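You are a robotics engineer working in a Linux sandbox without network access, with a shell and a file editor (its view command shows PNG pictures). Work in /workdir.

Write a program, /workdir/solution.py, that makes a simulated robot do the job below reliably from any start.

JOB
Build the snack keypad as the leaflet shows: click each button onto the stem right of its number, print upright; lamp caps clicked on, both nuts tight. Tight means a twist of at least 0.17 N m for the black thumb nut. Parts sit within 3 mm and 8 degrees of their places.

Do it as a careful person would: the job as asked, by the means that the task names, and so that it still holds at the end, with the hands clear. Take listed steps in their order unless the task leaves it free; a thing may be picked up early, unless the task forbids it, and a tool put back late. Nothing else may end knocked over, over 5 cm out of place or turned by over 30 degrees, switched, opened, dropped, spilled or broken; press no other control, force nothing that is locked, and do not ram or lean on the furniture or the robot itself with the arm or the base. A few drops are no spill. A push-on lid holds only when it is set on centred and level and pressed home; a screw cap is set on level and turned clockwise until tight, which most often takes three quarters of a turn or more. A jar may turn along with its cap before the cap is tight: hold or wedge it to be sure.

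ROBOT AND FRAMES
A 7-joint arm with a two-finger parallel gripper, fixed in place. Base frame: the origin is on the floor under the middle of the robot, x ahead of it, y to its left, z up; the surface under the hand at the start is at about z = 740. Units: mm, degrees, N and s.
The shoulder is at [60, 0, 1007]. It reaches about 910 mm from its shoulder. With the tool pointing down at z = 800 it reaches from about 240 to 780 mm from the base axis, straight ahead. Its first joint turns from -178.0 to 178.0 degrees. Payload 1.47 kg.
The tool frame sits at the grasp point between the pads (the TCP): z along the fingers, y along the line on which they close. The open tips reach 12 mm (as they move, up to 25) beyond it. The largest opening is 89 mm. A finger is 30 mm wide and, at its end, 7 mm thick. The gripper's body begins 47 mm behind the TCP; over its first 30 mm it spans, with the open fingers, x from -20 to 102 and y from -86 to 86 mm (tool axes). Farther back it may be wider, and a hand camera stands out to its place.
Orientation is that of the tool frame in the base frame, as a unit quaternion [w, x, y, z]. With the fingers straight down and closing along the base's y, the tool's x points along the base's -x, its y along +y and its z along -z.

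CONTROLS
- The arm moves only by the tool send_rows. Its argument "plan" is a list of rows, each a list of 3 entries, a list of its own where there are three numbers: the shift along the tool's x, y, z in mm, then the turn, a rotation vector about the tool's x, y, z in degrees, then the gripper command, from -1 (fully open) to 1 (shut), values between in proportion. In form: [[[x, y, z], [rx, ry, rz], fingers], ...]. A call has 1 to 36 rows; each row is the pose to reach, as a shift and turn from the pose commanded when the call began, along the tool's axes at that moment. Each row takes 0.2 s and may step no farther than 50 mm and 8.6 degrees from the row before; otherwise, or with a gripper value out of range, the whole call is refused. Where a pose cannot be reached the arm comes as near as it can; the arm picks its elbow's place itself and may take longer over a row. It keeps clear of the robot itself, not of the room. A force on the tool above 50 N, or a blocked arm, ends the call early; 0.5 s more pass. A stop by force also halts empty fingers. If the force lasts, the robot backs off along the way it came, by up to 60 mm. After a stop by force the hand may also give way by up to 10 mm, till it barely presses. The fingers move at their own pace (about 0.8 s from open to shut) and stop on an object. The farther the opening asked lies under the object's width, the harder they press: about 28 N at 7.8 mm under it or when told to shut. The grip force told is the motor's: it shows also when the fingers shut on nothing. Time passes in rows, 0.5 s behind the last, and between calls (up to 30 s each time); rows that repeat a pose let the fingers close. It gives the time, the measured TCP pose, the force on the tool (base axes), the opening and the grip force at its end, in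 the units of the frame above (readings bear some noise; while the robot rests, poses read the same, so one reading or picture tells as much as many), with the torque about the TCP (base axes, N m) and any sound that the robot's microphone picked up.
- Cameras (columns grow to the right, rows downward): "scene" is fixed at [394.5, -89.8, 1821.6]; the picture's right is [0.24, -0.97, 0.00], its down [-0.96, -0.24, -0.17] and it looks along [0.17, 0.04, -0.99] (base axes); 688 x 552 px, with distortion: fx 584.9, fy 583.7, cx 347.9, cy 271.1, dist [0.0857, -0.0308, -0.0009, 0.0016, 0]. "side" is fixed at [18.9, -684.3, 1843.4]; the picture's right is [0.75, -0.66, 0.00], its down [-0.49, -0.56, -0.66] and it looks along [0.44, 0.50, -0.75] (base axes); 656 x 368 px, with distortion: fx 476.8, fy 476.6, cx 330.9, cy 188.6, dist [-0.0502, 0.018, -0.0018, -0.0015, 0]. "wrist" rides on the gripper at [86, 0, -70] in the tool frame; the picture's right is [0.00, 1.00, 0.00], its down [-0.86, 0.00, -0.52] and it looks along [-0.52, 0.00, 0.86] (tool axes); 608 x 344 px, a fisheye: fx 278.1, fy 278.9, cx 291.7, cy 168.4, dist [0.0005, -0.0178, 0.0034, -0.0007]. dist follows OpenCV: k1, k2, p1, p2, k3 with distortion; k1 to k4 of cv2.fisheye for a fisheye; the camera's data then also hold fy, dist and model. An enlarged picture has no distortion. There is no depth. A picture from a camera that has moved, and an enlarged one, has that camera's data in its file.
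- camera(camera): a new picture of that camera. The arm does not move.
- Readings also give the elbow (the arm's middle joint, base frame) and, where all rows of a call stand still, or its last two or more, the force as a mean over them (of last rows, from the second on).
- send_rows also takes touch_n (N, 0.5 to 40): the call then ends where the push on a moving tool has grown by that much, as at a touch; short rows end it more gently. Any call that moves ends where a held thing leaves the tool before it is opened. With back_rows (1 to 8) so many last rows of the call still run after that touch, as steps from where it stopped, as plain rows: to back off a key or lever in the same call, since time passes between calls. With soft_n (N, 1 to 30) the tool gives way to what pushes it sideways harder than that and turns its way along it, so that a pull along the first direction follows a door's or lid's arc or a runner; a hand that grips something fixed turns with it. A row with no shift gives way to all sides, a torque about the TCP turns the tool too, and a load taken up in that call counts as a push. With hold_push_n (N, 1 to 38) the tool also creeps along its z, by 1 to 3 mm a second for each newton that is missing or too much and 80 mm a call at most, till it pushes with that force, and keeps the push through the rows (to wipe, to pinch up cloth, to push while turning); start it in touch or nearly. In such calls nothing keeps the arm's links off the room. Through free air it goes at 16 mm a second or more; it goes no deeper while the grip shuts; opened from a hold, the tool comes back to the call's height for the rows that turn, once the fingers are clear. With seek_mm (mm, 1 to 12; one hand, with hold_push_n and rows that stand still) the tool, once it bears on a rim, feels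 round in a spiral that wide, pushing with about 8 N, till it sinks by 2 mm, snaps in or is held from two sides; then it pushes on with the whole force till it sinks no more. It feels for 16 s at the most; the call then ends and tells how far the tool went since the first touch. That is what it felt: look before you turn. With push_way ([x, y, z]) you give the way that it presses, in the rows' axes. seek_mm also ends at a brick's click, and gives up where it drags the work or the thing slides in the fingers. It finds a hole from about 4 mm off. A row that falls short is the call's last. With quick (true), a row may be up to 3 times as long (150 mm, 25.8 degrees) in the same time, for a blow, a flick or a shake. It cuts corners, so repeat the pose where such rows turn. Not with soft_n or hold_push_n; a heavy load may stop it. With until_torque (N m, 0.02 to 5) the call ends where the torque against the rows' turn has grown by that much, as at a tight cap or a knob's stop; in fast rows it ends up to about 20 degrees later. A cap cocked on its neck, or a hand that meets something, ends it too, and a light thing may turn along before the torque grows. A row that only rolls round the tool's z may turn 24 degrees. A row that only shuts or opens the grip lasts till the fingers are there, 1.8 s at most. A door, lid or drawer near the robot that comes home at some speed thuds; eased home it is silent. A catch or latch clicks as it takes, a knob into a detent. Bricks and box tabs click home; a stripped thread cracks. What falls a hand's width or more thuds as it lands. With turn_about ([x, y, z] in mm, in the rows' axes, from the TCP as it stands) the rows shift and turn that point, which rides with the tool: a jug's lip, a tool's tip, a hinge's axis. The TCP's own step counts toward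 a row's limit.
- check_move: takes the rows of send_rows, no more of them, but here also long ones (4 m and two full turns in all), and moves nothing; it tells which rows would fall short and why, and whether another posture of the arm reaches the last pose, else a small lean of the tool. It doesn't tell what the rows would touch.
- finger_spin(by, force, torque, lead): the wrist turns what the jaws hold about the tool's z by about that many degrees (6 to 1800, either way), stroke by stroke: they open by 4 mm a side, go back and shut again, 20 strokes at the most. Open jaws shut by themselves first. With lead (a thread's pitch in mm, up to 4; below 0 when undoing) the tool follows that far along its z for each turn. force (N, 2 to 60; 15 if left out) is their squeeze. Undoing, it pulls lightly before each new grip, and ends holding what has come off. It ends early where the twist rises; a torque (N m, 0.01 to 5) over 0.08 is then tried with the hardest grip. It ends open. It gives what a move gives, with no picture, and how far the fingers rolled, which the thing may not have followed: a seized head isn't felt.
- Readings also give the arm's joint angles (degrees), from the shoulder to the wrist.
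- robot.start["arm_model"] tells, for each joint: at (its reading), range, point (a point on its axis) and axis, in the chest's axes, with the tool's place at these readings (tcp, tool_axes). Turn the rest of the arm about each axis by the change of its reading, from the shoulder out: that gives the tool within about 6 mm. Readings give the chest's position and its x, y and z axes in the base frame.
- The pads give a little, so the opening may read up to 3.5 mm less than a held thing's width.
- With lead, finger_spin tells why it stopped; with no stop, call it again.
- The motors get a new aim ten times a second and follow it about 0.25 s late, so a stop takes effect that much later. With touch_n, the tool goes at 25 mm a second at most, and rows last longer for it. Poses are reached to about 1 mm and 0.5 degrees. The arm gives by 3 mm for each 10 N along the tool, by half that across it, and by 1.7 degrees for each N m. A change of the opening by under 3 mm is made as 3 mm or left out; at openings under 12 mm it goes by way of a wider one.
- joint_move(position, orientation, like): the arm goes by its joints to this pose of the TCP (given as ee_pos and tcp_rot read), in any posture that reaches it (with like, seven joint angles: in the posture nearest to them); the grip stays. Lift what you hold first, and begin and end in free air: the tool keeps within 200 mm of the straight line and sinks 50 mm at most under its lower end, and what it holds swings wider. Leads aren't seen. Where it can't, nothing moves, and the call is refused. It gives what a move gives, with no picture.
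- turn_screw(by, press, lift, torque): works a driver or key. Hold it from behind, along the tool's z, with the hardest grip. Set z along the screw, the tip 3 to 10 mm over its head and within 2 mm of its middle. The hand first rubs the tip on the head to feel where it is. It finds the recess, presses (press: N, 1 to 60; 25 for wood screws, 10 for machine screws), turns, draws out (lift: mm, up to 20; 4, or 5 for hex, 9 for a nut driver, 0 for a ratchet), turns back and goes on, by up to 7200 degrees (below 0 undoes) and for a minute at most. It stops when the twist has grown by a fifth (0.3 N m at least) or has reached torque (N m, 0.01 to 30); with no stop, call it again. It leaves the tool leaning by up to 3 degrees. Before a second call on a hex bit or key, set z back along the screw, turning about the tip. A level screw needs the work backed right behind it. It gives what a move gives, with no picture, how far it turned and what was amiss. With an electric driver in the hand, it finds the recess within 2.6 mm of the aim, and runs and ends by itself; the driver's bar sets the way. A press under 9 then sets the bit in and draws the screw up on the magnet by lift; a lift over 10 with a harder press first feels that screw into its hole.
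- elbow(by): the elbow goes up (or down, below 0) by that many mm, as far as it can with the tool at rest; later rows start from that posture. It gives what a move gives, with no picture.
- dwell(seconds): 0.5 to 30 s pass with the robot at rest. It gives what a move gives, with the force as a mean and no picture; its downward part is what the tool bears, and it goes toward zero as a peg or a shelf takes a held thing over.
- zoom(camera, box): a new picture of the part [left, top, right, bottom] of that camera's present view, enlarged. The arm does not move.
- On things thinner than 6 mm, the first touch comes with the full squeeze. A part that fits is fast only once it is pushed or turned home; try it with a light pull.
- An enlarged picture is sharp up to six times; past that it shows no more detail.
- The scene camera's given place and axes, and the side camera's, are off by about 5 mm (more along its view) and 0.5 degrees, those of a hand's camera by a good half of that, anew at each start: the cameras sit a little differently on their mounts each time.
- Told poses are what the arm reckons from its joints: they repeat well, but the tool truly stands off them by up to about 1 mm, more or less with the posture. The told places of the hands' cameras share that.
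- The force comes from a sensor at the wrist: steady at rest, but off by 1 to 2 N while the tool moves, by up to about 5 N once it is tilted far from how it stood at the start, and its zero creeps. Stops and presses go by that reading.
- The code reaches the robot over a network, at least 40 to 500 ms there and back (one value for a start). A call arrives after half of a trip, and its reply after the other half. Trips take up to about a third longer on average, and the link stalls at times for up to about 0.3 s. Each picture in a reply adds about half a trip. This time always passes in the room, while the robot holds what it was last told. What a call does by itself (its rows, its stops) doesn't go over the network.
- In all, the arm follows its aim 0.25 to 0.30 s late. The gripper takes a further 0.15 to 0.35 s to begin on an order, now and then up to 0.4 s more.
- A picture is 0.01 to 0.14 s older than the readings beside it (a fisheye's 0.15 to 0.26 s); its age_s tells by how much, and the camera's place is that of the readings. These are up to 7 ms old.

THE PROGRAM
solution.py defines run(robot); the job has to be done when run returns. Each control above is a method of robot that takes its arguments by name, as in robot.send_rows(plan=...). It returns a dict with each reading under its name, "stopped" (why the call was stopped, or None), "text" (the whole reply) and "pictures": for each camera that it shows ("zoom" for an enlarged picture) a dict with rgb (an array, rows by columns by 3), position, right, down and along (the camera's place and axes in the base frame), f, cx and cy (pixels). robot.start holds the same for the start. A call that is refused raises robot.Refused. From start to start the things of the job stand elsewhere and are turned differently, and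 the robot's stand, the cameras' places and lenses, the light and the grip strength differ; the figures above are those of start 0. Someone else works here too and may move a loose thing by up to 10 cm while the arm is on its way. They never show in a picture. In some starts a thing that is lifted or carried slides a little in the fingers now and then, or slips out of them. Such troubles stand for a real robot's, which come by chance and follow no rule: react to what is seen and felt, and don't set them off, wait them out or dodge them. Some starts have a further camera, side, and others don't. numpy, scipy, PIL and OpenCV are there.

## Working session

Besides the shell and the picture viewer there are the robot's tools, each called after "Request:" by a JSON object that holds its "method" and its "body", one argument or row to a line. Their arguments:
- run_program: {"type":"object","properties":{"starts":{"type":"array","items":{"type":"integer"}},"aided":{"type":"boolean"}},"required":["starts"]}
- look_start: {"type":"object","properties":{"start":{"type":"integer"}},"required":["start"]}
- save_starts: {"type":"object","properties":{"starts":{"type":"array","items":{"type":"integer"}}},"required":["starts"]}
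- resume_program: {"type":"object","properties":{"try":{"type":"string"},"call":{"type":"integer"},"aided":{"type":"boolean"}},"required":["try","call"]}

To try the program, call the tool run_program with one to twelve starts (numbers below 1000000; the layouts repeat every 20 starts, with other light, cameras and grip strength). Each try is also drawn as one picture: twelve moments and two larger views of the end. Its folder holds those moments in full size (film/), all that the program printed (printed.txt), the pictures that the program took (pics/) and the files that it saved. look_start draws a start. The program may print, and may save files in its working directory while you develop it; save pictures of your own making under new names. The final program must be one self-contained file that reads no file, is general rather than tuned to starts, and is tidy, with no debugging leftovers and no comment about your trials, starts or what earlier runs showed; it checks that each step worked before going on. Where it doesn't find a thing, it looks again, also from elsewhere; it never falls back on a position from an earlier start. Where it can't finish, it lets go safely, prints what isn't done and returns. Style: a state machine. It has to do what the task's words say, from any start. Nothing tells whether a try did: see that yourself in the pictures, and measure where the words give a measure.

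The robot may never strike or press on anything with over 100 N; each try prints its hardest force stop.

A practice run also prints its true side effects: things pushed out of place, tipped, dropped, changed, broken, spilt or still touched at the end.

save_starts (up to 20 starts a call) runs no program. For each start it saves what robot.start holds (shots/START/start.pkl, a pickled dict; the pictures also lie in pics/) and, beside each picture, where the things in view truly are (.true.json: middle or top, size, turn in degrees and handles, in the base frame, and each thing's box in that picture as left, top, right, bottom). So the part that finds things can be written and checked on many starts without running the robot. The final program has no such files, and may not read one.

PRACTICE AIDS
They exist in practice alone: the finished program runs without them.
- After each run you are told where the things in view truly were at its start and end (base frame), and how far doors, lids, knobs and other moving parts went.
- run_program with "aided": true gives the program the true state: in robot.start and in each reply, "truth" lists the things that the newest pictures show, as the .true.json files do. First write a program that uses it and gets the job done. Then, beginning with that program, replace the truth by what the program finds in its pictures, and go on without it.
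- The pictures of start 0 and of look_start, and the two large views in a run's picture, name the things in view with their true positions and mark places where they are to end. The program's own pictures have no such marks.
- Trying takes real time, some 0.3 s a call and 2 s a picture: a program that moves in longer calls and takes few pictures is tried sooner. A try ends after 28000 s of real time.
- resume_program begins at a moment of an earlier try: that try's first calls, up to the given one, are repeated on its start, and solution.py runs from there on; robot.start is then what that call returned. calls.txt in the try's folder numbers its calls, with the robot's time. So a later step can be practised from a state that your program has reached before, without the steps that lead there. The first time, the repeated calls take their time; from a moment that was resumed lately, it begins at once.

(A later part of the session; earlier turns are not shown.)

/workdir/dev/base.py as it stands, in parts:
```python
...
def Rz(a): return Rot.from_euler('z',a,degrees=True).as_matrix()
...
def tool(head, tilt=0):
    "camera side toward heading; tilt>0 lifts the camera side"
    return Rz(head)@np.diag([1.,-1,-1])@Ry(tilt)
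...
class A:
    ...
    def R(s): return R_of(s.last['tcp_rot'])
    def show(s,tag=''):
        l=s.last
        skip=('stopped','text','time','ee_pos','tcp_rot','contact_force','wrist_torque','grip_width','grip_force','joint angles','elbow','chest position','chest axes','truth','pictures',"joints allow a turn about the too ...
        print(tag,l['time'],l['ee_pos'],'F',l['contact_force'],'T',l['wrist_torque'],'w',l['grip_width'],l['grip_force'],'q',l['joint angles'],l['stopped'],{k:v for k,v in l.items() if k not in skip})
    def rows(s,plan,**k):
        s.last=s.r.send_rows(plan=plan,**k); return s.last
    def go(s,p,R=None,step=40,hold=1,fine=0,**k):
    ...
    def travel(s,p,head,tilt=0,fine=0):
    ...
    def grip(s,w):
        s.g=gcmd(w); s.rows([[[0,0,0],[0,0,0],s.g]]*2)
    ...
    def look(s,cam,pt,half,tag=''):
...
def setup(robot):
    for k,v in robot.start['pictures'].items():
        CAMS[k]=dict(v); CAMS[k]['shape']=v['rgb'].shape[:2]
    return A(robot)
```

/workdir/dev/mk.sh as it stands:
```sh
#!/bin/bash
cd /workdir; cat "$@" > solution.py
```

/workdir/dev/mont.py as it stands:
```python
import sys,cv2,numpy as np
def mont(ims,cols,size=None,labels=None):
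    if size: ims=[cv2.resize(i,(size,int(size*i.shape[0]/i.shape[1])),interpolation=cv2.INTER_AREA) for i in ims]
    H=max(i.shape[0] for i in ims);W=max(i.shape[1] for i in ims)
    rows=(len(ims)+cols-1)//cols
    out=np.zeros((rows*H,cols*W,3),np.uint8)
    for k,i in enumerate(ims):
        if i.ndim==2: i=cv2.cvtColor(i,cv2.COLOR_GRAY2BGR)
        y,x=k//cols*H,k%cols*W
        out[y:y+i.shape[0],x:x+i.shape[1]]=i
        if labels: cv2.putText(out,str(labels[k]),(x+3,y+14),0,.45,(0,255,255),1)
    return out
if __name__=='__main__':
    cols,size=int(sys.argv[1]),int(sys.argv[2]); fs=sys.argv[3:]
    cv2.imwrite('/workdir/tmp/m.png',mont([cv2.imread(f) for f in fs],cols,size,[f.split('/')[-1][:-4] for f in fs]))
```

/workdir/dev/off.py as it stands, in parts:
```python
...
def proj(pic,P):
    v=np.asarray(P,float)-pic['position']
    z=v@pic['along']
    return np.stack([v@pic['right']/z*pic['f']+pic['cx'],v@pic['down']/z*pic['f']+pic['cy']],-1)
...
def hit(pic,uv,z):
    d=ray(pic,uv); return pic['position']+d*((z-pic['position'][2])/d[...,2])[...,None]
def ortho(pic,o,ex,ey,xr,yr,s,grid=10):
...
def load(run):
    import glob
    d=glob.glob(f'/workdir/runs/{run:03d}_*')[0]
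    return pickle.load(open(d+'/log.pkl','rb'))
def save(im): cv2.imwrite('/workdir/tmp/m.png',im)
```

View /workdir/tmp/m.png

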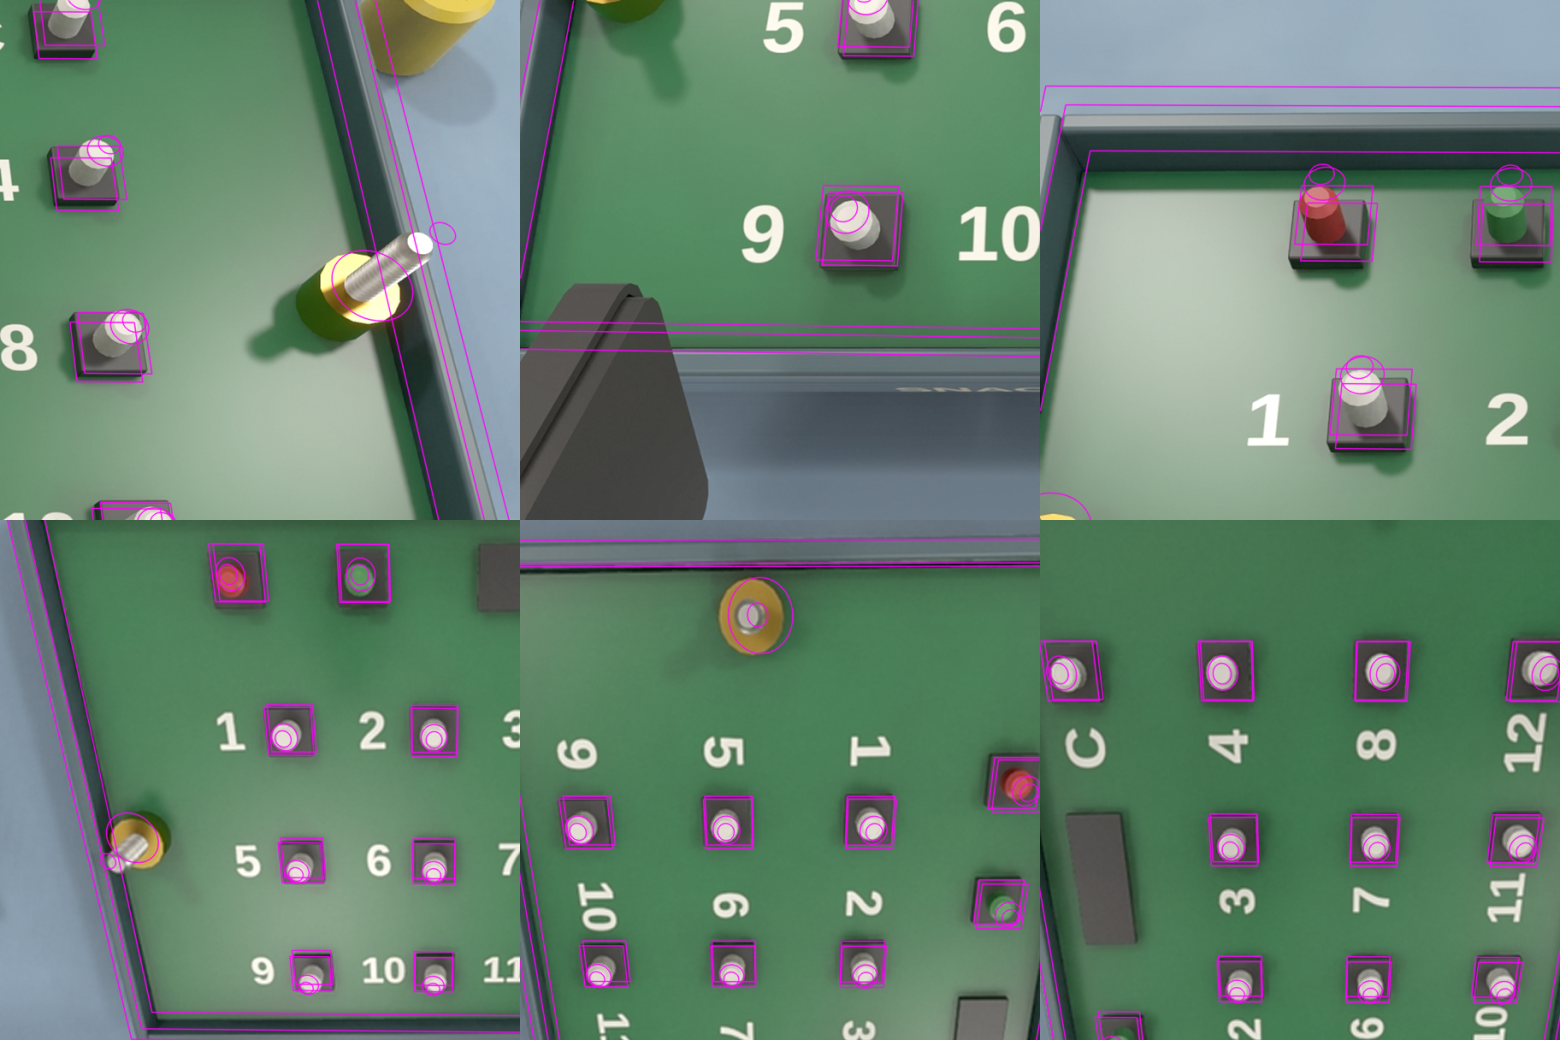

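```bash
cd /workdir; cat > dev/pl1.py <<'EOF'
import sys; sys.path.insert(0,'dev')
from off import *
F=pickle.load(open('tmp/fixed5.pkl','rb'))
ex=np.array([0,-1.,0]); ey=np.array([-1.,0,0])
for z in (763,765):
  for i in (11,10):
    s=6
    im=ortho(F[i],np.array([655,215,z]),ex,ey,(-125,125),(-85,85),s,grid=0).astype(np.float32)
    r=im[...,2]/(im[...,0]+1); m=((r>.93)&(im.mean(2)>90)).astype(np.uint8)
    cs,h=cv2.findContours(m,cv2.RETR_CCOMP,cv2.CHAIN_APPROX_NONE)
    k=np.argmax([cv2.contourArea(c) for c in cs]); rr=cv2.minAreaRect(cs[k]); print(z,i,np.array(rr[0])/s-[125,85],np.array(rr[1])/s,rr[2])
    out=[]
    for c,hh in zip(cs,h[0]):
        if hh[3]==k and cv2.contourArea(c)>10*s*s:
            e=cv2.fitEllipse(c); out.append([*(np.array(e[0])-rr[0])/s,*np.array(e[1])/s])
    if z==765: print(np.array(sorted(out,key=lambda o:(round(o[1]/12),o[0]))).T.round(1))
ims=[ortho(F[11],np.array([655,215,765.]),ex,ey,(-125,125),(-85,85),3.2),ortho(F[12],np.array([655,215,782.]),ex,ey,(-30,50),(-85,-30),10,5),ortho(F[10],np.array([655,215,782.]),ex,ey,(-30,50),(-85,-30),10,5),
 (255*(F[2]['rgb'][...,::-1]/255.)**.6).astype(np.uint8)]
save(mont(ims,2))
EOF
python3 dev/pl1.py
```

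```text
763 11 [-1.75  0.28] [153.03 234.01] 89.53544616699219
763 10 [-2.2  -2.33] [154.71 234.48] 89.48889923095703
765 11 [-1.76 -0.08] [151.63 231.85] 89.58631896972656
[[ -65.8  -35.8   57.2    8.1  -56.5  -18.5   19.5   57.4 -100.8  -56.3  -18.3   19.7   57.6  101.5  -56.3  -18.1   20.    58. ]
 [ -55.2  -55.5  -56.   -53.2  -20.2  -20.6  -20.9  -21.1    8.3   15.8   15.5   15.2   14.8    6.6   52.    51.5   51.1   50.7]
 [  16.8   16.9   23.7   28.7   23.6   23.8   23.7   23.6    7.6   23.5   23.6   23.5   23.5    7.7   23.5   23.2   23.3   23.4]
 [  17.    17.2   24.    64.8   23.7   24.    24.1   24.     7.7   23.7   23.7   23.8   23.8    7.9   23.9   23.7   23.9   23.9]]
765 10 [-2.16 -0.35] [152.96 231.83] 89.52387237548828
[[ -66.3  -36.4   56.5  -56.9  -18.9   19.1   57.  -101.   -56.5  -18.6   19.4   57.3  101.3  -56.3  -18.3   19.6   57.6]
 [ -54.4  -54.7  -55.3  -19.4  -19.6  -20.   -20.3    8.7   16.7   16.4   16.    15.6    7.1   52.6   52.3   51.9   51.6]
 [  15.7   16.2   22.9   22.4   22.6   22.8   23.1    7.2   22.4   22.5   23.1   23.3    7.4   22.7   23.1   23.3   23.5]
 [  16.6   16.7   23.7   23.8   23.7   23.7   23.6    7.6   23.9   23.8   23.7   23.7    7.5   23.9   23.8   23.7   23.7]]
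```

View /workdir/tmp/m.png

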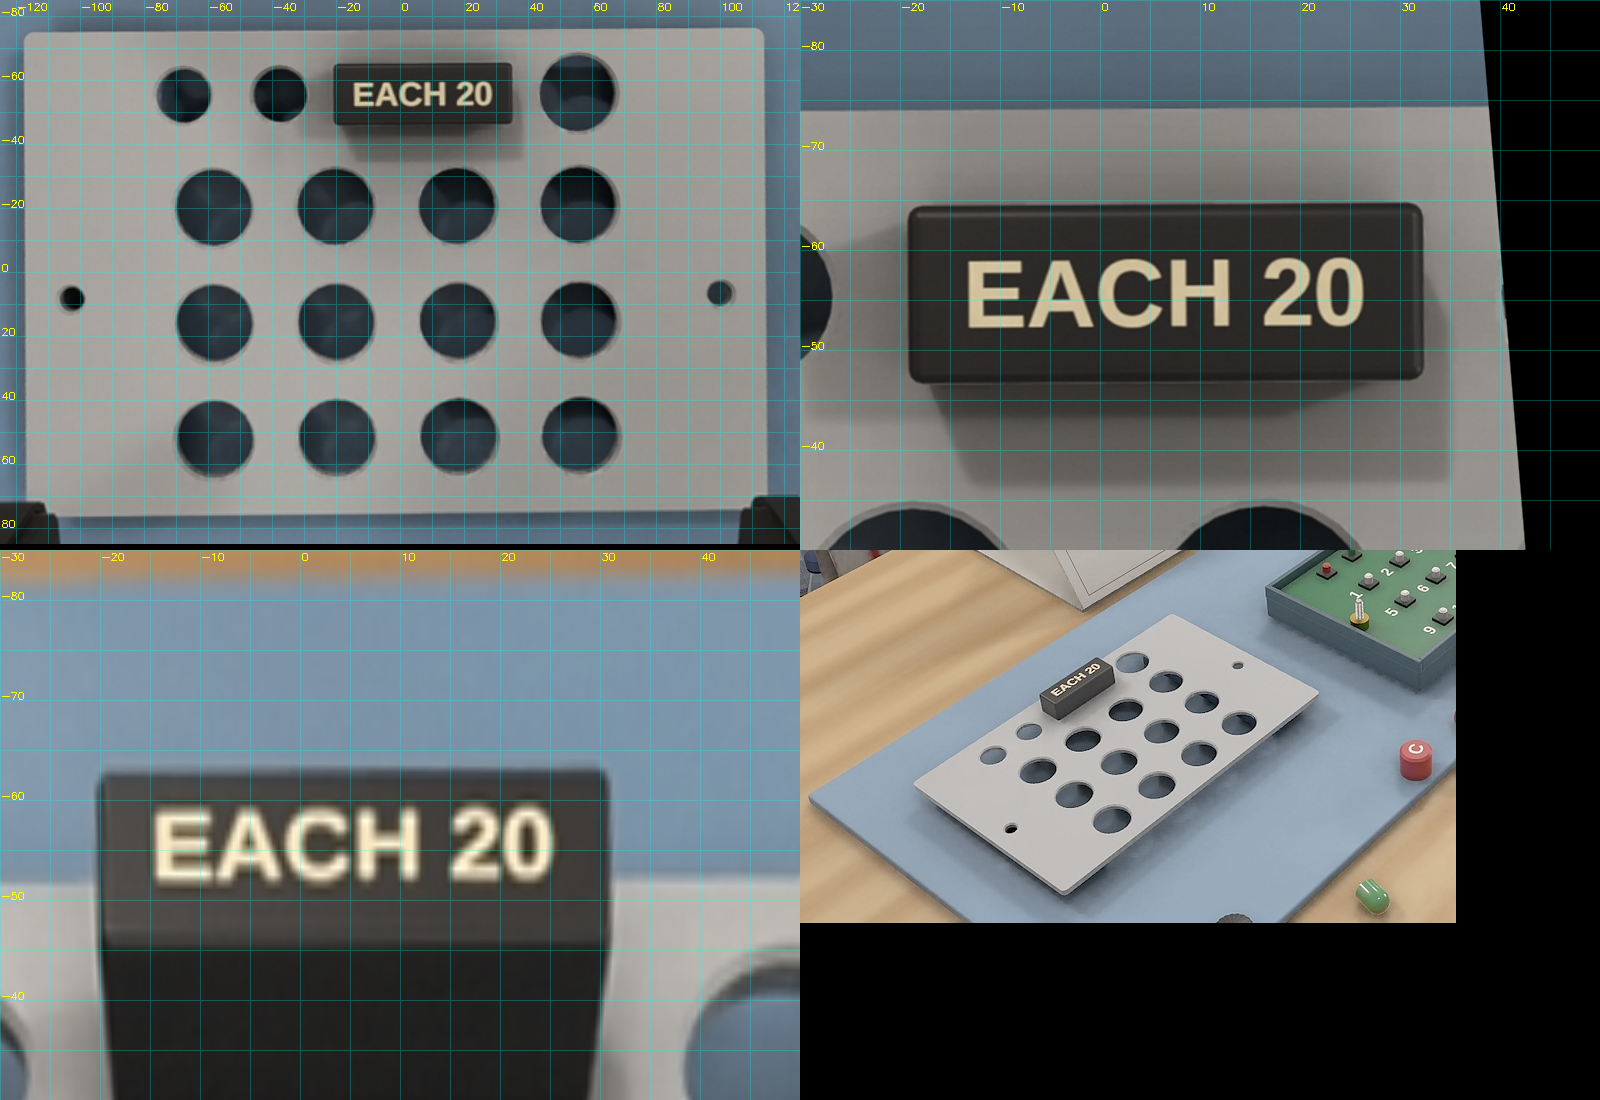

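```bash
cd /workdir
cat > dev/e3.py <<'EOF'
def run(robot):
    a=setup(robot)
    B=np.array([611,-69,772.])
    for h,t,d in ((0,0,[-20,0,130]),(0,0,[-60,70,150]),(0,0,[-60,-70,150]),(60,0,[0,0,130]),(120,0,[30,0,130]),(160,0,[50,0,130]),(0,40,[-30,0,110]),(0,-20,[-70,0,130]),(-60,20,[0,0,130]),(-90,30,[0,0,100]),(-120,0,[30,0,130]),(-160,0,[50,0,130]),(90,40,[0,0,100])):
        a.travel(B+d,h,t,fine=1); a.look('wrist',B,120,'board')
    for h,t,d in ((0,60,[-70,0,50]),(90,55,[0,0,60])):
        a.travel(B+[0,0,150],h,0); a.travel(B+d,h,t,fine=1); a.look('wrist',B,120,'board')
        a.look('wrist',B+[-8,101,10],30,'stud'); a.look('wrist',B+[20,57,5],25,'stem');a.look('wrist',B+[55,50,5],25,'led')
    a.travel(B+[0,0,150],0,0)
    for w in (22,15):
        a.grip(w)
        for P in ([505,-120,785],[420,-60,780]):
            a.travel(np.array(P)+[0,0,60],0); a.go(P,fine=1); a.show()
            a.go(a.p-[0,0,25],step=2,touch_n=3); a.show('touch')
            a.last=robot.dwell(seconds=.5); a.show('dwell')
            a.go(a.p+[0,0,60])
EOF
dev/mk.sh dev/base.py dev/e3.py
```

```text
(no output)
```

Request:
{"method": "run_program", "body": {
  "starts": [7]
}}

```text
start 7: the program ran to its end; ended at 115 s after 83 calls; force stops 0; side effects: none; picture: runs/006_start7/film.png
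truly, at the start (base frame, mm): face plate middle [655.0, 215.0, 772.0], turned -90.0 degrees; number button middle [648.0, -302.0, 757.0], turned 131.0 degrees; number button middle [632.0, -473.0, 757.0], turned 48.0 degrees; number button middle [454.0, -292.0, 751.0], turned 72.0 degrees; number button middle [358.0, -363.0, 749.0], turned -119.0 degrees; number button middle [519.0, -351.0, 757.0], turned -99.0 degrees; number button middle [577.0, -245.0, 757.0], turned -75.0 degrees; number button middle [576.0, -346.0, 757.0], turned -99.0 degrees; number button middle [611.0, -423.0, 757.0], turned -64.0 degrees; number button middle [449.0, -206.0, 751.0], turned -91.0 degrees; number button middle [630.0, -351.0, 757.0], turned -93.0 degrees; number button middle [578.0, -299.0, 757.0], turned -75.0 degrees; number button middle [684.0, -216.0, 757.0], turned -18.0 degrees; cancel button middle [490.0, 106.0, 757.0], turned -68.0 degrees; red lamp cap middle [488.0, 49.0, 755.0], turned 9.0 degrees; green lamp cap middle [441.0, 209.0, 747.0], turned 166.0 degrees
truly, at the end (base frame, mm): face plate middle [655.0, 215.0, 772.0], turned -90.0 degrees; number button middle [648.0, -302.0, 757.0], turned 131.0 degrees; number button middle [632.0, -473.0, 757.0], turned 48.0 degrees; number button middle [454.0, -292.0, 751.0], turned 72.0 degrees; number button middle [358.0, -363.0, 749.0], turned -119.0 degrees; number button middle [519.0, -351.0, 757.0], turned -99.0 degrees; number button middle [577.0, -245.0, 757.0], turned -75.0 degrees; number button middle [576.0, -346.0, 757.0], turned -99.0 degrees; number button middle [611.0, -423.0, 757.0], turned -64.0 degrees; number button middle [449.0, -206.0, 751.0], turned -91.0 degrees; number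 button middle [630.0, -351.0, 757.0], turned -93.0 degrees; number button middle [578.0, -299.0, 757.0], turned -75.0 degrees; number button middle [684.0, -216.0, 757.0], turned -18.0 degrees; cancel button middle [490.0, 106.0, 757.0], turned -68.0 degrees; red lamp cap middle [488.0, 51.0, 756.0], turned 99.0 degrees; green lamp cap middle [441.0, 209.0, 747.0], turned 166.0 degrees
ked; the commanded pose now lies on the row's line, as far along as the tool got"}
dwell 87.7 [505.8, -120.5, 773.7] F [-0.1, -0.3, 0.3] T [0.01, 0.0, 0.01] w 21.6 0.2 q [-76.0, 36.6, 61.7, 127.2, -48.7, 44.7, 19.2] None {'mean force': [-0.09, -0.23, 0.36]}
 92.4 [420.5, -59.4, 779.3] F [0.0, -0.4, 0.0] T [0.07, 0.0, 0.0] w 21.6 0.1 q [-93.1, 21.4, 79.1, 148.1, -39.7, 34.5, 19.4] None {}
touch 95.0 [420.4, -59.8, 765.5] F [-0.4, -0.1, 0.8] T [0.02, 0.01, 0.01] w 21.6 0.1 q [-86.9, 22.3, 72.0, 147.9, -42.7, 32.5, 21.3] stopped in row 10: the force on the tool changed by as much as was asked; the commanded pose now lies on the row's line, as far along as the tool got {'stopped in row 10': "the force on the tool changed by as much as was asked; the commanded pose now lies on the row's line, as far along as the tool got"}
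dwell 96.0 [419.6, -59.5, 765.3] F [0.1, 0.0, 0.1] T [0.02, 0.01, 0.0] w 21.6 0.0 q [-87.2, 22.2, 72.2, 148.1, -42.6, 32.4, 21.4] None {'mean force': [0.07, -0.05, 0.21]}
 102.2 [504.8, -120.3, 785.2] F [0.1, -0.4, 0.2] T [0.06, 0.01, 0.0] w 14.9 0.0 q [-75.8, 32.7, 61.2, 127.9, -42.9, 43.6, 15.3] None {}
touch 104.4 [504.6, -120.0, 773.6] F [0.0, -0.4, 0.9] T [0.07, 0.03, 0.0] w 14.9 0.0 q [-73.8, 33.9, 58.8, 127.7, -44.5, 42.5, 16.3] stopped in row 8: the force on the tool changed by as much as was asked; the commanded pose now lies on the row's line, as far along as the tool got {'stopped in row 8': "the force on the tool changed by as much as was asked; the commanded pose now lies on the row's line, as far along as the tool got"}
dwell 105.5 [504.6, -120.1, 773.6] F [0.2, -0.3, 0.7] T [0.06, 0.0, 0.0] w 14.9 0.1 q [-73.9, 33.8, 58.9, 127.8, -44.5, 42.4, 16.3] None {'mean force': [0.14, -0.28, 0.75]}
 110.4 [420.0, -59.8, 780.1] F [-0.3, -0.4, 0.3] T [0.06, -0.04, 0.0] w 14.9 0.1 q [-90.9, 15.7, 77.4, 149.1, -30.9, 31.3, 13.1] None {}
touch 112.9 [419.8, -60.2, 765.4] F [-0.2, -0.2, 0.9] T [0.04, -0.02, 0.0] w 14.9 0.0 q [-83.1, 17.6, 68.6, 148.9, -35.3, 29.3, 16.1] stopped in row 10: the force on the tool changed by as much as was asked; the commanded pose now lies on the row's line, as far along as the tool got {'stopped in row 10': "the force on the tool changed by as much as was asked; the commanded pose now lies on the row's line, as far along as the tool got"}
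dwell 114.0 [419.8, -60.3, 765.4] F [-0.1, -0.2, 0.6] T [0.07, -0.04, 0.0] w 14.9 0.2 q [-83.1, 17.5, 68.6, 148.9, -35.3, 29.3, 16.1] None {'mean force': [-0.07, -0.19, 0.61]}
```

```bash
cd /workdir; cat > dev/ba2.py <<'EOF'
import sys; sys.path.insert(0,'dev')
from off import *
from scipy.spatial.transform import Rotation as Rot
from scipy.optimize import least_squares
L=load(6)
ex=np.array([0,-1.,0]); ey=np.array([-1.,0,0]); O=np.array([611.2,-68.8,772.])
lab={}
for i in range(12): lab[str(i+1)]=(-57-16.5+38*(i%4),-20+36*(i//4))
lab['C']=(57-16.5,-55)
M=np.array([[0,1,0],[-.856,0,-.517],[-.517,0,.856]]); M/=np.linalg.norm(M,axis=1)[:,None]
def fix(l,he,src=0):
    pic=dict(l['pic']); C=np.array([pic['right'],pic['down'],pic['along']]); R=C.T@M
    if src>=1: pic['position']=l['p']+l['R']@[86,0,-70]
    if src==2: R=l['R']; pic['right'],pic['down'],pic['along']=M@R.T
    dR=R@Rot.from_rotvec(he[3:],degrees=True).as_matrix()@R.T
    pic['position']=pic['position']+R@he[:3]
    for k in ('right','down','along'): pic[k]=dR@pic[k]
    return pic
obs=[]
V=[i for i,l in enumerate(L) if l['tag']=='board']
for i in V:
    pic=fix(L[i],np.array([ -4.13,-0.41,0.94,0.42,-0.04,0.03])); s=6
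    im=ortho(pic,O,ex,ey,(-125,125),(-85,85),s,grid=0).astype(np.float32)
    g=im.min(2); valid=cv2.erode((im.max(2)>0).astype(np.uint8),np.ones((9,9)))
    th=g-cv2.morphologyEx(cv2.GaussianBlur(g,(0,0),2),cv2.MORPH_OPEN,cv2.getStructuringElement(cv2.MORPH_ELLIPSE,(21,21)))
    m=(th>40).astype(np.uint8)
    n,l,st,ce=cv2.connectedComponentsWithStats(m)
    ce=ce/s+[-125,-85]
    for k,c in lab.items():
        ks=[j for j in range(1,n) if np.hypot(*(ce[j]-c))<6 and st[j,3]>8*s and st[j,3]<11*s and st[j,4]>10*s*s]
        if len(ks)!=len(k): continue
        mm=np.isin(l,ks); md=cv2.dilate(mm.astype(np.uint8),np.ones((7,7)))>0
        if not valid[md].all(): continue
        lev=np.percentile(th[mm],80); w=np.clip(th/lev,0,1)*md; w=np.clip((w-.2)/.6,0,1)
        ys,xs=np.mgrid[:g.shape[0],:g.shape[1]]
        cc=np.array([(w*xs).sum(),(w*ys).sum()])/w.sum()/s+[-125,-85]
        obs.append((i,k,proj(pic,O+cc[0]*ex+cc[1]*ey)))
print([(i,sum(o[0]==i for o in obs)) for i in V])
keys=list(lab)
for src in (2,1,0):
    def res(x):
        he=x[:6]; z=x[6]; P=x[7:].reshape(-1,2)
        r=[]; pics={i:fix(L[i],he,src) for i in V}
        for i,k,uv in obs:
            r+=list((hit(pics[i],uv,z)[:2]-P[keys.index(k)]))
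        return np.r_[r,he[:3]/30,he[3:]/3]
    x0=np.r_[np.zeros(6),773,np.array([(O+c[0]*ex+c[1]*ey)[:2] for c in lab.values()]).ravel()]
    s=least_squares(res,x0,loss='soft_l1',f_scale=.3); print(src,s.x[:7]); r=s.fun[:-6].reshape(-1,2); print('rms',r.std())
    print(np.array([np.mean([q for q,o in zip(r,obs) if o[0]==i],0) for i in V]).T)
P=s.x[7:].reshape(-1,2); print(dict(zip(keys,P.round(2).tolist())))
pickle.dump([fix(l,s.x[:6]) if l['cam']=='wrist' else l['pic'] for l in L],open('tmp/fixed6.pkl','wb'))
EOF
python3 dev/ba2.py 2>&1 | grep -v Warn
```

```text
[(0, 13), (1, 12), (2, 12), (3, 12), (4, 12), (5, 13), (6, 12), (7, 11), (8, 13), (9, 13), (10, 13), (11, 13), (12, 13), (13, 12), (17, 13)]
2 [ -4.93  -1.32   1.09   0.07   0.14   0.28 772.16]
rms 0.32233421837712
[[-0.14 -0.16 -0.2   0.21 -0.07 -0.09  0.39 -0.24  0.1   0.19 -0.27 -0.2   0.24  0.23  0.11]
 [-0.11  0.54  0.02 -0.23  0.14  0.18  0.73 -0.06 -0.27  0.12 -0.07 -0.04 -0.54  0.71 -0.76]]
1 [ -4.98  -1.18   0.93   0.12   0.17   0.3  772.21]
rms 0.34608364246470147
[[ 0.16 -0.07 -0.24 -0.14 -0.04  0.16  0.46 -0.1  -0.01  0.01 -0.28 -0.12  0.14  0.24 -0.02]
 [-0.26  0.57  0.04 -0.18  0.09  0.15  0.68 -0.03 -0.09 -0.   -0.3   0.25 -0.38  0.6  -1.16]]
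0 [ -4.96  -1.01   1.     0.19   0.1    0.23 772.56]
rms 0.23796816424612952
[[-0.08  0.09 -0.13  0.19  0.05  0.07  0.43 -0.25 -0.03 -0.13 -0.19 -0.08  0.31  0.12 -0.18]
 [ 0.03  0.11 -0.01  0.04  0.08 -0.04  0.64 -0.21  0.1  -0.11 -0.09 -0.   -0.2   0.42 -0.59]]
{'1': [630.28, 4.33], '2': [631.03, -33.71], '3': [631.15, -71.9], '4': [631.04, -109.83], '5': [595.01, 4.28], '6': [594.95, -33.7], '7': [596.18, -71.71], '8': [595.33, -109.65], '9': [559.21, 4.09], '10': [558.93, -34.36], '11': [558.65, -71.72], '12': [559.13, -110.11], 'C': [666.32, -108.96]}
```

```bash
cd /workdir; cat > dev/ov1.py <<'EOF'
import sys; sys.path.insert(0,'dev')
from off import *
F=pickle.load(open('tmp/fixed6.pkl','rb'))
O=np.array([float(a) for a in sys.argv[1:4]])
def circ(c,r,n=40):
    t=np.linspace(0,2*np.pi,n); return np.c_[c[0]+r*np.cos(t),c[1]+r*np.sin(t),np.full(n,c[2])]
def sq(c,a,b): return np.array([[c[0]+a*i,c[1]+b*j,c[2]] for i,j in ((1,1),(1,-1),(-1,-1),(-1,1),(1,1))])
curves=[]
st=[(20-36*(i//4),57-38*(i%4)) for i in range(12)]+[(55,-57),(55,66),(55,36)]
for x,y in st: curves+=[circ((x,y,11),2),circ((x,y,10),3.25),sq((x,y,3),6,6),sq((x,y,0),6,6)]
for y in (101,-101): curves+=[circ((-8,y,9),7),circ((-8,y,26),2)]
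curves+=[sq((0,0,9),75,115),sq((0,0,9),71,111),sq((0,0,0),71,111)]
ims=[]
for i,sc in ((14,1),(15,1),(16,1),(18,1),(19,1),(20,1)):
    p=F[i]; im=(255*(p['rgb'][...,::-1]/255.)**.7).astype(np.uint8).copy()
    for c in curves:
        W=c+O
        if ((W-p['position'])@p['along']).min()<10: continue
        uv=(proj(p,W)+.5)*sc-.5; cv2.polylines(im,[np.round(uv*16).astype(np.int32)],False,(255,0,255),1,cv2.LINE_AA,4)
    ims.append(im)
save(mont(ims,3,500))
EOF
python3 dev/ov1.py 611.0 -68.8 772.5
```

```text
(no output)
```

View /workdir/tmp/m.png

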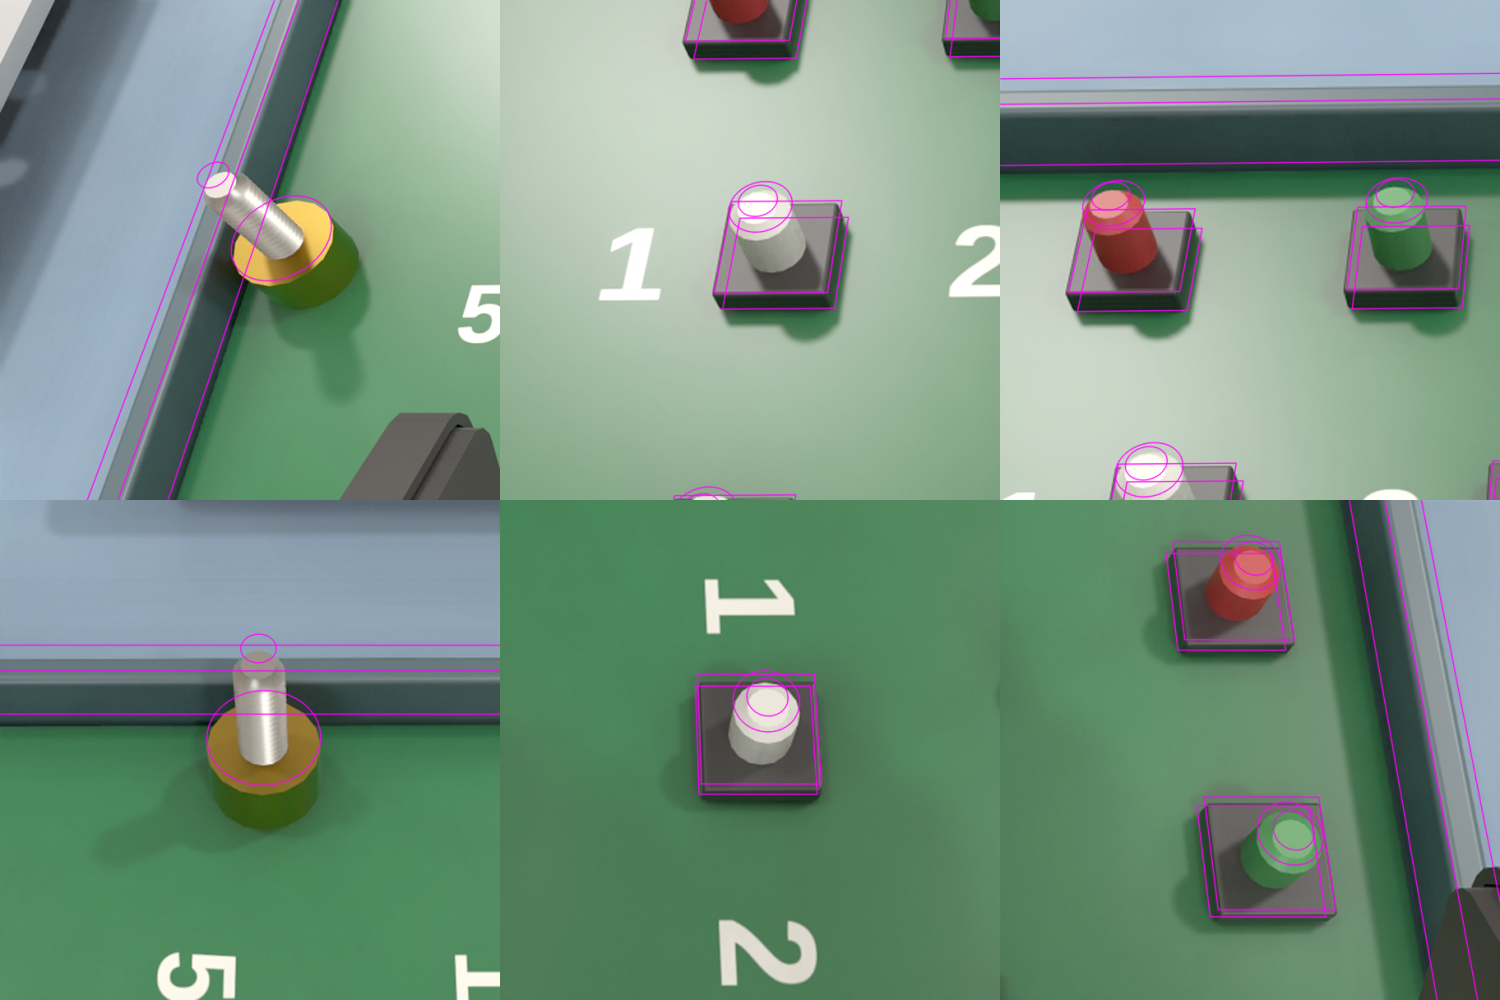

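```bash
cd /workdir
cat > dev/e4.py <<'EOF'
def run(robot):
    a=setup(robot)
    B=np.array([611,-68.7,772.3]); TIP=25.3
    def button(P,yaw,stem,err,mode):
        head=yaw+90
        a.travel([*P[:2],860],head); a.grip(34); a.go([*P[:2],748+8+TIP],tool(head),step=25,fine=1); a.grip(0); a.show('grip')
        a.go(a.p+[0,0,80]); a.look('wrist',a.p+a.R@[0,0,22],30,'inhand')
        S=B+[*stem,0]+err
        a.travel(S+[0,0,90],0); a.go(S+[0,0,11+4+8+TIP],tool(0),fine=1); a.show('above')
        a.look('wrist',a.p+a.R@[0,0,28],35,'above')
        if mode==0:
            for i in range(16):
                a.rows([[[0,0,1],[0,0,0],1]]*3); a.show('step')
                if a.last['contact_force'][2]>32: break
        elif mode==1:
            a.go(a.p-[0,0,16],step=2,touch_n=30); a.show('push')
        else:
            a.go(a.p-[0,0,16],step=2,touch_n=2); a.show('touch')
            a.rows([[[0,0,0],[0,0,0],1]]*5,hold_push_n=25,seek_mm=4); a.show('seek')
        a.look('wrist',a.p+a.R@[0,0,28],35,'in')
        a.grip(29); a.show('open'); a.go(a.p+[0,0,70]); a.look('wrist',S,35,'after')
    button([576,-346],-99,(-16,-19),[0,0,0],0)
    button([577,-245],-75,(-16,19),[1.5,1,0],1)
    button([519,-351],-99,(-16,57),[2.5,2,0],2)
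    a.last=robot.elbow(by=200); a.show('elbow')
    # green cap: dome toward heading 166
    C=np.array([441,209,747.5]); head=166; t=-8
    R=tool(head,t); low=np.array([15,0,TIP])
    # cap centre 11 mm toward -x of the tool
    ax=Rz(head)@[1,0,0]
    z=741.3-(R@low)[2]
    p=C+ax*11-R@[0,0,TIP-5]; p[2]=z
    a.travel(p+[0,0,90],head,t); a.grip(30); a.go(p,R,step=25,fine=1); a.grip(0); a.show('capgrip')
    loc=a.R.T@(C-a.p); print('local',loc)
    a.go(a.p+[0,0,100]); a.look('wrist',a.p+a.R@loc,30,'capinhand')
    S=np.array([490,250,748.]); h=np.degrees(np.arctan2(S[1],S[0]-60))
    a.travel(S+[0,0,140],h,0); a.last=robot.elbow(by=200); a.show('elbow')
    R=tool(h,62); p=S+[0,0,12]-R@loc
    a.travel(p+[0,0,60],h,62); a.show(); a.go(p+[0,0,6],R,fine=1); a.look('side',S+[-60,-30,40],130,'stand')
    a.go(a.p-[0,0,12],step=1.5,touch_n=1.5); a.show('touch')
    a.look('side',S+[0,0,10],50,'stand')
    a.grip(28); a.show(); a.look('wrist',S+[0,0,10],30,'stood')
    a.go(a.p+[0,0,80])
EOF
dev/mk.sh dev/base.py dev/e4.py
```

```text
(no output)
```

Request:
{"method": "run_program", "body": {
  "starts": [7]
}}

```text
start 7: the program ran to its end; ended at 117 s after 85 calls; force stops 0; side effects: none; picture: runs/007_start7/film.png
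truly, at the start (base frame, mm): face plate middle [655.0, 215.0, 772.0], turned -90.0 degrees; number button middle [648.0, -302.0, 757.0], turned 131.0 degrees; number button middle [632.0, -473.0, 757.0], turned 48.0 degrees; number button middle [454.0, -292.0, 751.0], turned 72.0 degrees; number button middle [358.0, -363.0, 749.0], turned -119.0 degrees; number button middle [519.0, -351.0, 757.0], turned -99.0 degrees; number button middle [577.0, -245.0, 757.0], turned -75.0 degrees; number button middle [576.0, -346.0, 757.0], turned -99.0 degrees; number button middle [611.0, -423.0, 757.0], turned -64.0 degrees; number button middle [449.0, -206.0, 751.0], turned -91.0 degrees; number button middle [630.0, -351.0, 757.0], turned -93.0 degrees; number button middle [578.0, -299.0, 757.0], turned -75.0 degrees; number button middle [684.0, -216.0, 757.0], turned -18.0 degrees; cancel button middle [490.0, 106.0, 757.0], turned -68.0 degrees; red lamp cap middle [488.0, 49.0, 755.0], turned 9.0 degrees; green lamp cap middle [441.0, 209.0, 747.0], turned 166.0 degrees
truly, at the end (base frame, mm): face plate middle [655.0, 215.0, 772.0], turned -90.0 degrees; number button middle [648.0, -302.0, 757.0], turned 131.0 degrees; number button middle [632.0, -473.0, 757.0], turned 48.0 degrees; number button middle [454.0, -292.0, 751.0], turned 72.0 degrees; number button middle [358.0, -363.0, 749.0], turned -119.0 degrees; number button middle [594.0, -13.0, 785.0], turned -89.0 degrees; number button middle [614.0, -50.0, 783.0], turned -96.0 degrees; number button middle [594.0, -89.0, 785.0], turned -90.0 degrees; number button middle [611.0, -423.0, 757.0], turned -64.0 degrees; number button middle [449.0, -206.0, 751.0], turned -91.0 degrees; number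 button middle [630.0, -351.0, 757.0], turned -93.0 degrees; number button middle [578.0, -299.0, 757.0], turned -75.0 degrees; number button middle [684.0, -216.0, 757.0], turned -18.0 degrees; cancel button middle [490.0, 106.0, 757.0], turned -68.0 degrees; red lamp cap middle [488.0, 51.0, 755.0], turned 99.0 degrees; green lamp cap middle [486.0, 246.0, 758.0], turned -149.0 degrees
 [0.01, 0.05, 0.0] w 22.1 22.2 q [-21.5, 25.2, 22.2, 111.2, -12.7, 46.1, 7.7] None {}
touch 76.4 [598.0, -9.8, 814.1] F [0.2, -0.2, 0.2] T [0.03, 0.02, 0.0] w 22.1 22.6 q [-21.1, 25.8, 21.7, 111.7, -13.4, 44.7, 8.2] stopped in row 7: the force on the tool changed by as much as was asked; the commanded pose now lies on the row's line, as far along as the tool got {'stopped in row 7': "the force on the tool changed by as much as was asked; the commanded pose now lies on the row's line, as far along as the tool got"}
seek 84.3 [594.6, -12.0, 807.2] F [0.2, 0.2, 1.7] T [0.05, -0.03, 0.0] w 22.1 22.3 q [-20.7, 25.4, 20.8, 113.6, -13.8, 42.3, 8.6] stopped in row 5: it sank and bears again, or is held from two sides; the commanded pose is now the measured one {'mean force': [-1.0, -0.19, 8.36], 'the tool went since the first touch': [-4.3, -2.3, -6.6], 'stopped in row 5': 'it sank and bears again, or is held from two sides; the commanded pose is now the measured one'}
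open 86.0 [595.4, -11.6, 807.0] F [0.1, -0.3, -0.1] T [0.06, 0.0, 0.0] w 28.8 0.1 q [-20.6, 25.6, 20.8, 113.4, -13.9, 42.3, 8.7] None {'mean force': [0.09, -0.07, 0.56]}
elbow 88.3 [594.9, -11.7, 876.8] F [0.2, -0.6, -0.1] T [0.09, 0.02, 0.0] w 28.8 0.1 q [-21.8, 18.5, 22.5, 110.6, -9.6, 51.6, 5.7] None {'out of reach, approached as far as the arm can': 'row 1'}
capgrip 99.3 [427.7, 212.4, 768.2] F [0.1, 0.1, 0.1] T [0.0, 0.01, 0.0] w 15.1 23.4 q [-14.2, 16.5, 42.4, 141.3, -40.2, 25.2, -102.8] None {'mean force': [0.02, 0.0, 0.01]}
local [-10.65502138  -0.18171411  22.43607585]
elbow 106.1 [490.5, 250.1, 887.4] F [-0.2, -0.3, -0.1] T [0.04, -0.05, 0.0] w 15.1 23.0 q [-11.2, 14.4, 43.7, 117.4, -12.5, 52.9, 8.7] None {'out of reach, approached as far as the arm can': 'row 1'}
 109.1 [477.1, 242.3, 840.5] F [0.2, -0.4, -0.2] T [0.1, -0.08, 0.11] w 15.1 23.1 q [27.3, 29.2, 3.1, 157.1, 0.7, -68.4, -1.5] None {}
touch 113.5 [477.5, 242.4, 779.8] F [0.3, -0.1, 0.1] T [0.09, -0.07, 0.09] w 15.1 23.3 q [27.4, 44.3, 2.8, 150.6, 0.5, -76.5, -2.2] stopped in row 7: the force on the tool changed by as much as was asked; the commanded pose now lies on the row's line, as far along as the tool got {'stopped in row 7': "the force on the tool changed by as much as was asked; the commanded pose now lies on the row's line, as far along as the tool got"}
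 115.0 [477.5, 242.4, 779.8] F [0.3, 0.1, -0.3] T [0.09, -0.07, 0.07] w 28.3 0.1 q [27.4, 44.3, 2.8, 150.6, 0.5, -76.5, -2.2] None {'mean force': [0.34, -0.03, -0.22]}
```

```bash
cd /workdir; cut -c1-420 runs/007*/printed.txt | sed -e 's/q \[[^]]*\]//' -e "s/{'mean force[^}]*}//" | head -32
```

```text
grip 11.6 [575.9, -345.9, 781.7] F [0.3, -0.2, -0.4] T [0.03, 0.04, -0.01] w 22.1 22.9  None 
above 17.5 [594.7, -86.9, 819.9] F [0.1, -0.1, -0.4] T [0.02, 0.01, 0.0] w 22.1 23.1  None {}
step 18.9 [594.8, -87.1, 818.9] F [0.5, -0.2, -0.3] T [0.03, 0.08, 0.0] w 22.1 22.9  None 
step 20.1 [594.8, -87.1, 819.0] F [0.3, -0.2, -0.3] T [0.04, 0.04, 0.0] w 22.1 23.2  None 
step 21.3 [594.5, -87.6, 817.2] F [0.0, -0.5, -0.1] T [0.08, 0.01, 0.0] w 22.1 23.0  None 
step 22.6 [594.6, -87.5, 816.3] F [0.2, -0.4, 0.1] T [0.06, 0.03, 0.0] w 22.1 22.9  None 
step 23.8 [594.7, -87.5, 815.3] F [0.1, 0.0, -0.1] T [0.0, 0.02, 0.0] w 22.1 23.0  None 
step 25.0 [594.7, -87.4, 814.3] F [0.2, -0.2, -0.2] T [0.03, 0.02, 0.0] w 22.1 23.2  None 
step 26.3 [594.8, -87.6, 814.0] F [-0.5, -0.4, 2.2] T [0.01, 0.0, 0.0] w 22.1 22.9  None 
step 27.5 [594.7, -87.6, 814.0] F [-0.4, -0.3, 2.6] T [0.01, 0.04, 0.0] w 22.1 23.0  None 
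step 28.8 [594.8, -87.6, 813.9] F [-1.4, -0.2, 4.4] T [0.02, 0.07, 0.0] w 22.1 22.5  None 
step 30.0 [594.8, -87.6, 813.9] F [-2.3, -0.2, 6.3] T [0.03, 0.11, -0.01] w 22.1 23.6  None 
step 31.2 [594.8, -87.6, 813.9] F [-3.3, 0.1, 8.1] T [0.0, 0.14, 0.0] w 22.1 23.0  None 
step 32.5 [595.0, -87.6, 813.4] F [-3.1, -0.1, 9.2] T [0.04, 0.17, 0.0] w 22.1 23.0  None 
step 33.7 [595.2, -87.6, 813.1] F [-2.3, -0.5, 10.1] T [0.02, 0.13, 0.0] w 22.1 22.6  None 
step 35.0 [596.0, -87.8, 812.6] F [-1.6, -0.4, 10.6] T [-0.01, 0.12, 0.0] w 22.1 23.0  None 
step 36.2 [594.7, -87.9, 808.5] F [-1.6, -0.9, 6.0] T [0.02, 0.05, 0.0] w 22.1 23.3  None 
step 37.5 [594.7, -87.9, 808.5] F [-1.6, -0.9, 7.5] T [0.08, 0.05, -0.01] w 22.1 22.7  None 
open 39.5 [594.7, -87.9, 808.8] F [0.2, -0.5, 0.1] T [0.09, 0.03, 0.0] w 28.8 0.1  None 
grip 48.2 [576.8, -244.9, 781.7] F [0.1, -0.2, 0.1] T [0.03, 0.0, 0.0] w 22.1 22.9  None 
above 53.9 [596.4, -49.4, 820.3] F [0.2, -0.1, 0.0] T [0.02, 0.02, 0.0] w 22.1 22.9  None {}
push 56.7 [600.5, -49.1, 811.3] F [2.0, 0.0, 9.1] T [0.03, 0.06, 0.0] w 22.1 23.2  None {}
open 58.6 [600.4, -49.3, 811.2] F [0.5, -0.3, -0.3] T [0.05, 0.06, 0.0] w 28.8 0.1  None 
grip 68.0 [518.9, -351.1, 780.8] F [0.1, -0.3, 0.3] T [0.05, 0.01, 0.0] w 22.1 22.9  None 
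above 74.4 [597.6, -9.2, 820.7] F [0.4, -0.1, 0.1] T [0.01, 0.05, 0.0] w 22.1 22.2  None {}
touch 76.4 [598.0, -9.8, 814.1] F [0.2, -0.2, 0.2] T [0.03, 0.02, 0.0] w 22.1 22.6  stopped in row 7: the force on the tool changed by as much as was asked; the commanded pose now lies on the row's line, as far along as the tool got {'stopped in row 7': "the force on the tool changed by as much as was asked; the commanded pose now lies on the row's line, as far along as t
seek 84.3 [594.6, -12.0, 807.2] F [0.2, 0.2, 1.7] T [0.05, -0.03, 0.0] w 22.1 22.3  stopped in row 5: it sank and bears again, or is held from two sides; the commanded pose is now the measured one {'mean force': [-1.0, -0.19, 8.36], 'the tool went since the first touch': [-4.3, -2.3, -6.6], 'stopped in row 5': 'it sank and bears again, or is held from two sides; the comma
open 86.0 [595.4, -11.6, 807.0] F [0.1, -0.3, -0.1] T [0.06, 0.0, 0.0] w 28.8 0.1  None 
elbow 88.3 [594.9, -11.7, 876.8] F [0.2, -0.6, -0.1] T [0.09, 0.02, 0.0] w 28.8 0.1  None {'out of reach, approached as far as the arm can': 'row 1'}
capgrip 99.3 [427.7, 212.4, 768.2] F [0.1, 0.1, 0.1] T [0.0, 0.01, 0.0] w 15.1 23.4  None 
local [-10.65502138  -0.18171411  22.43607585]
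elbow 106.1 [490.5, 250.1, 887.4] F [-0.2, -0.3, -0.1] T [0.04, -0.05, 0.0] w 15.1 23.0  None {'out of reach, approached as far as the arm can': 'row 1'}
```

```bash
cd /workdir; python3 -c "
import sys; sys.path.insert(0,'dev')
from off import *
L=load(7)
g=lambda im:(255*(im[...,::-1]/255.)**.7).astype(np.uint8)
I=range(len(L))
cv2.imwrite('tmp/m.png',mont([g(L[i]['pic']['rgb']) for i in I],4,380,[L[i]['tag'] for i in I]))
"
```

```text
(no output)
```

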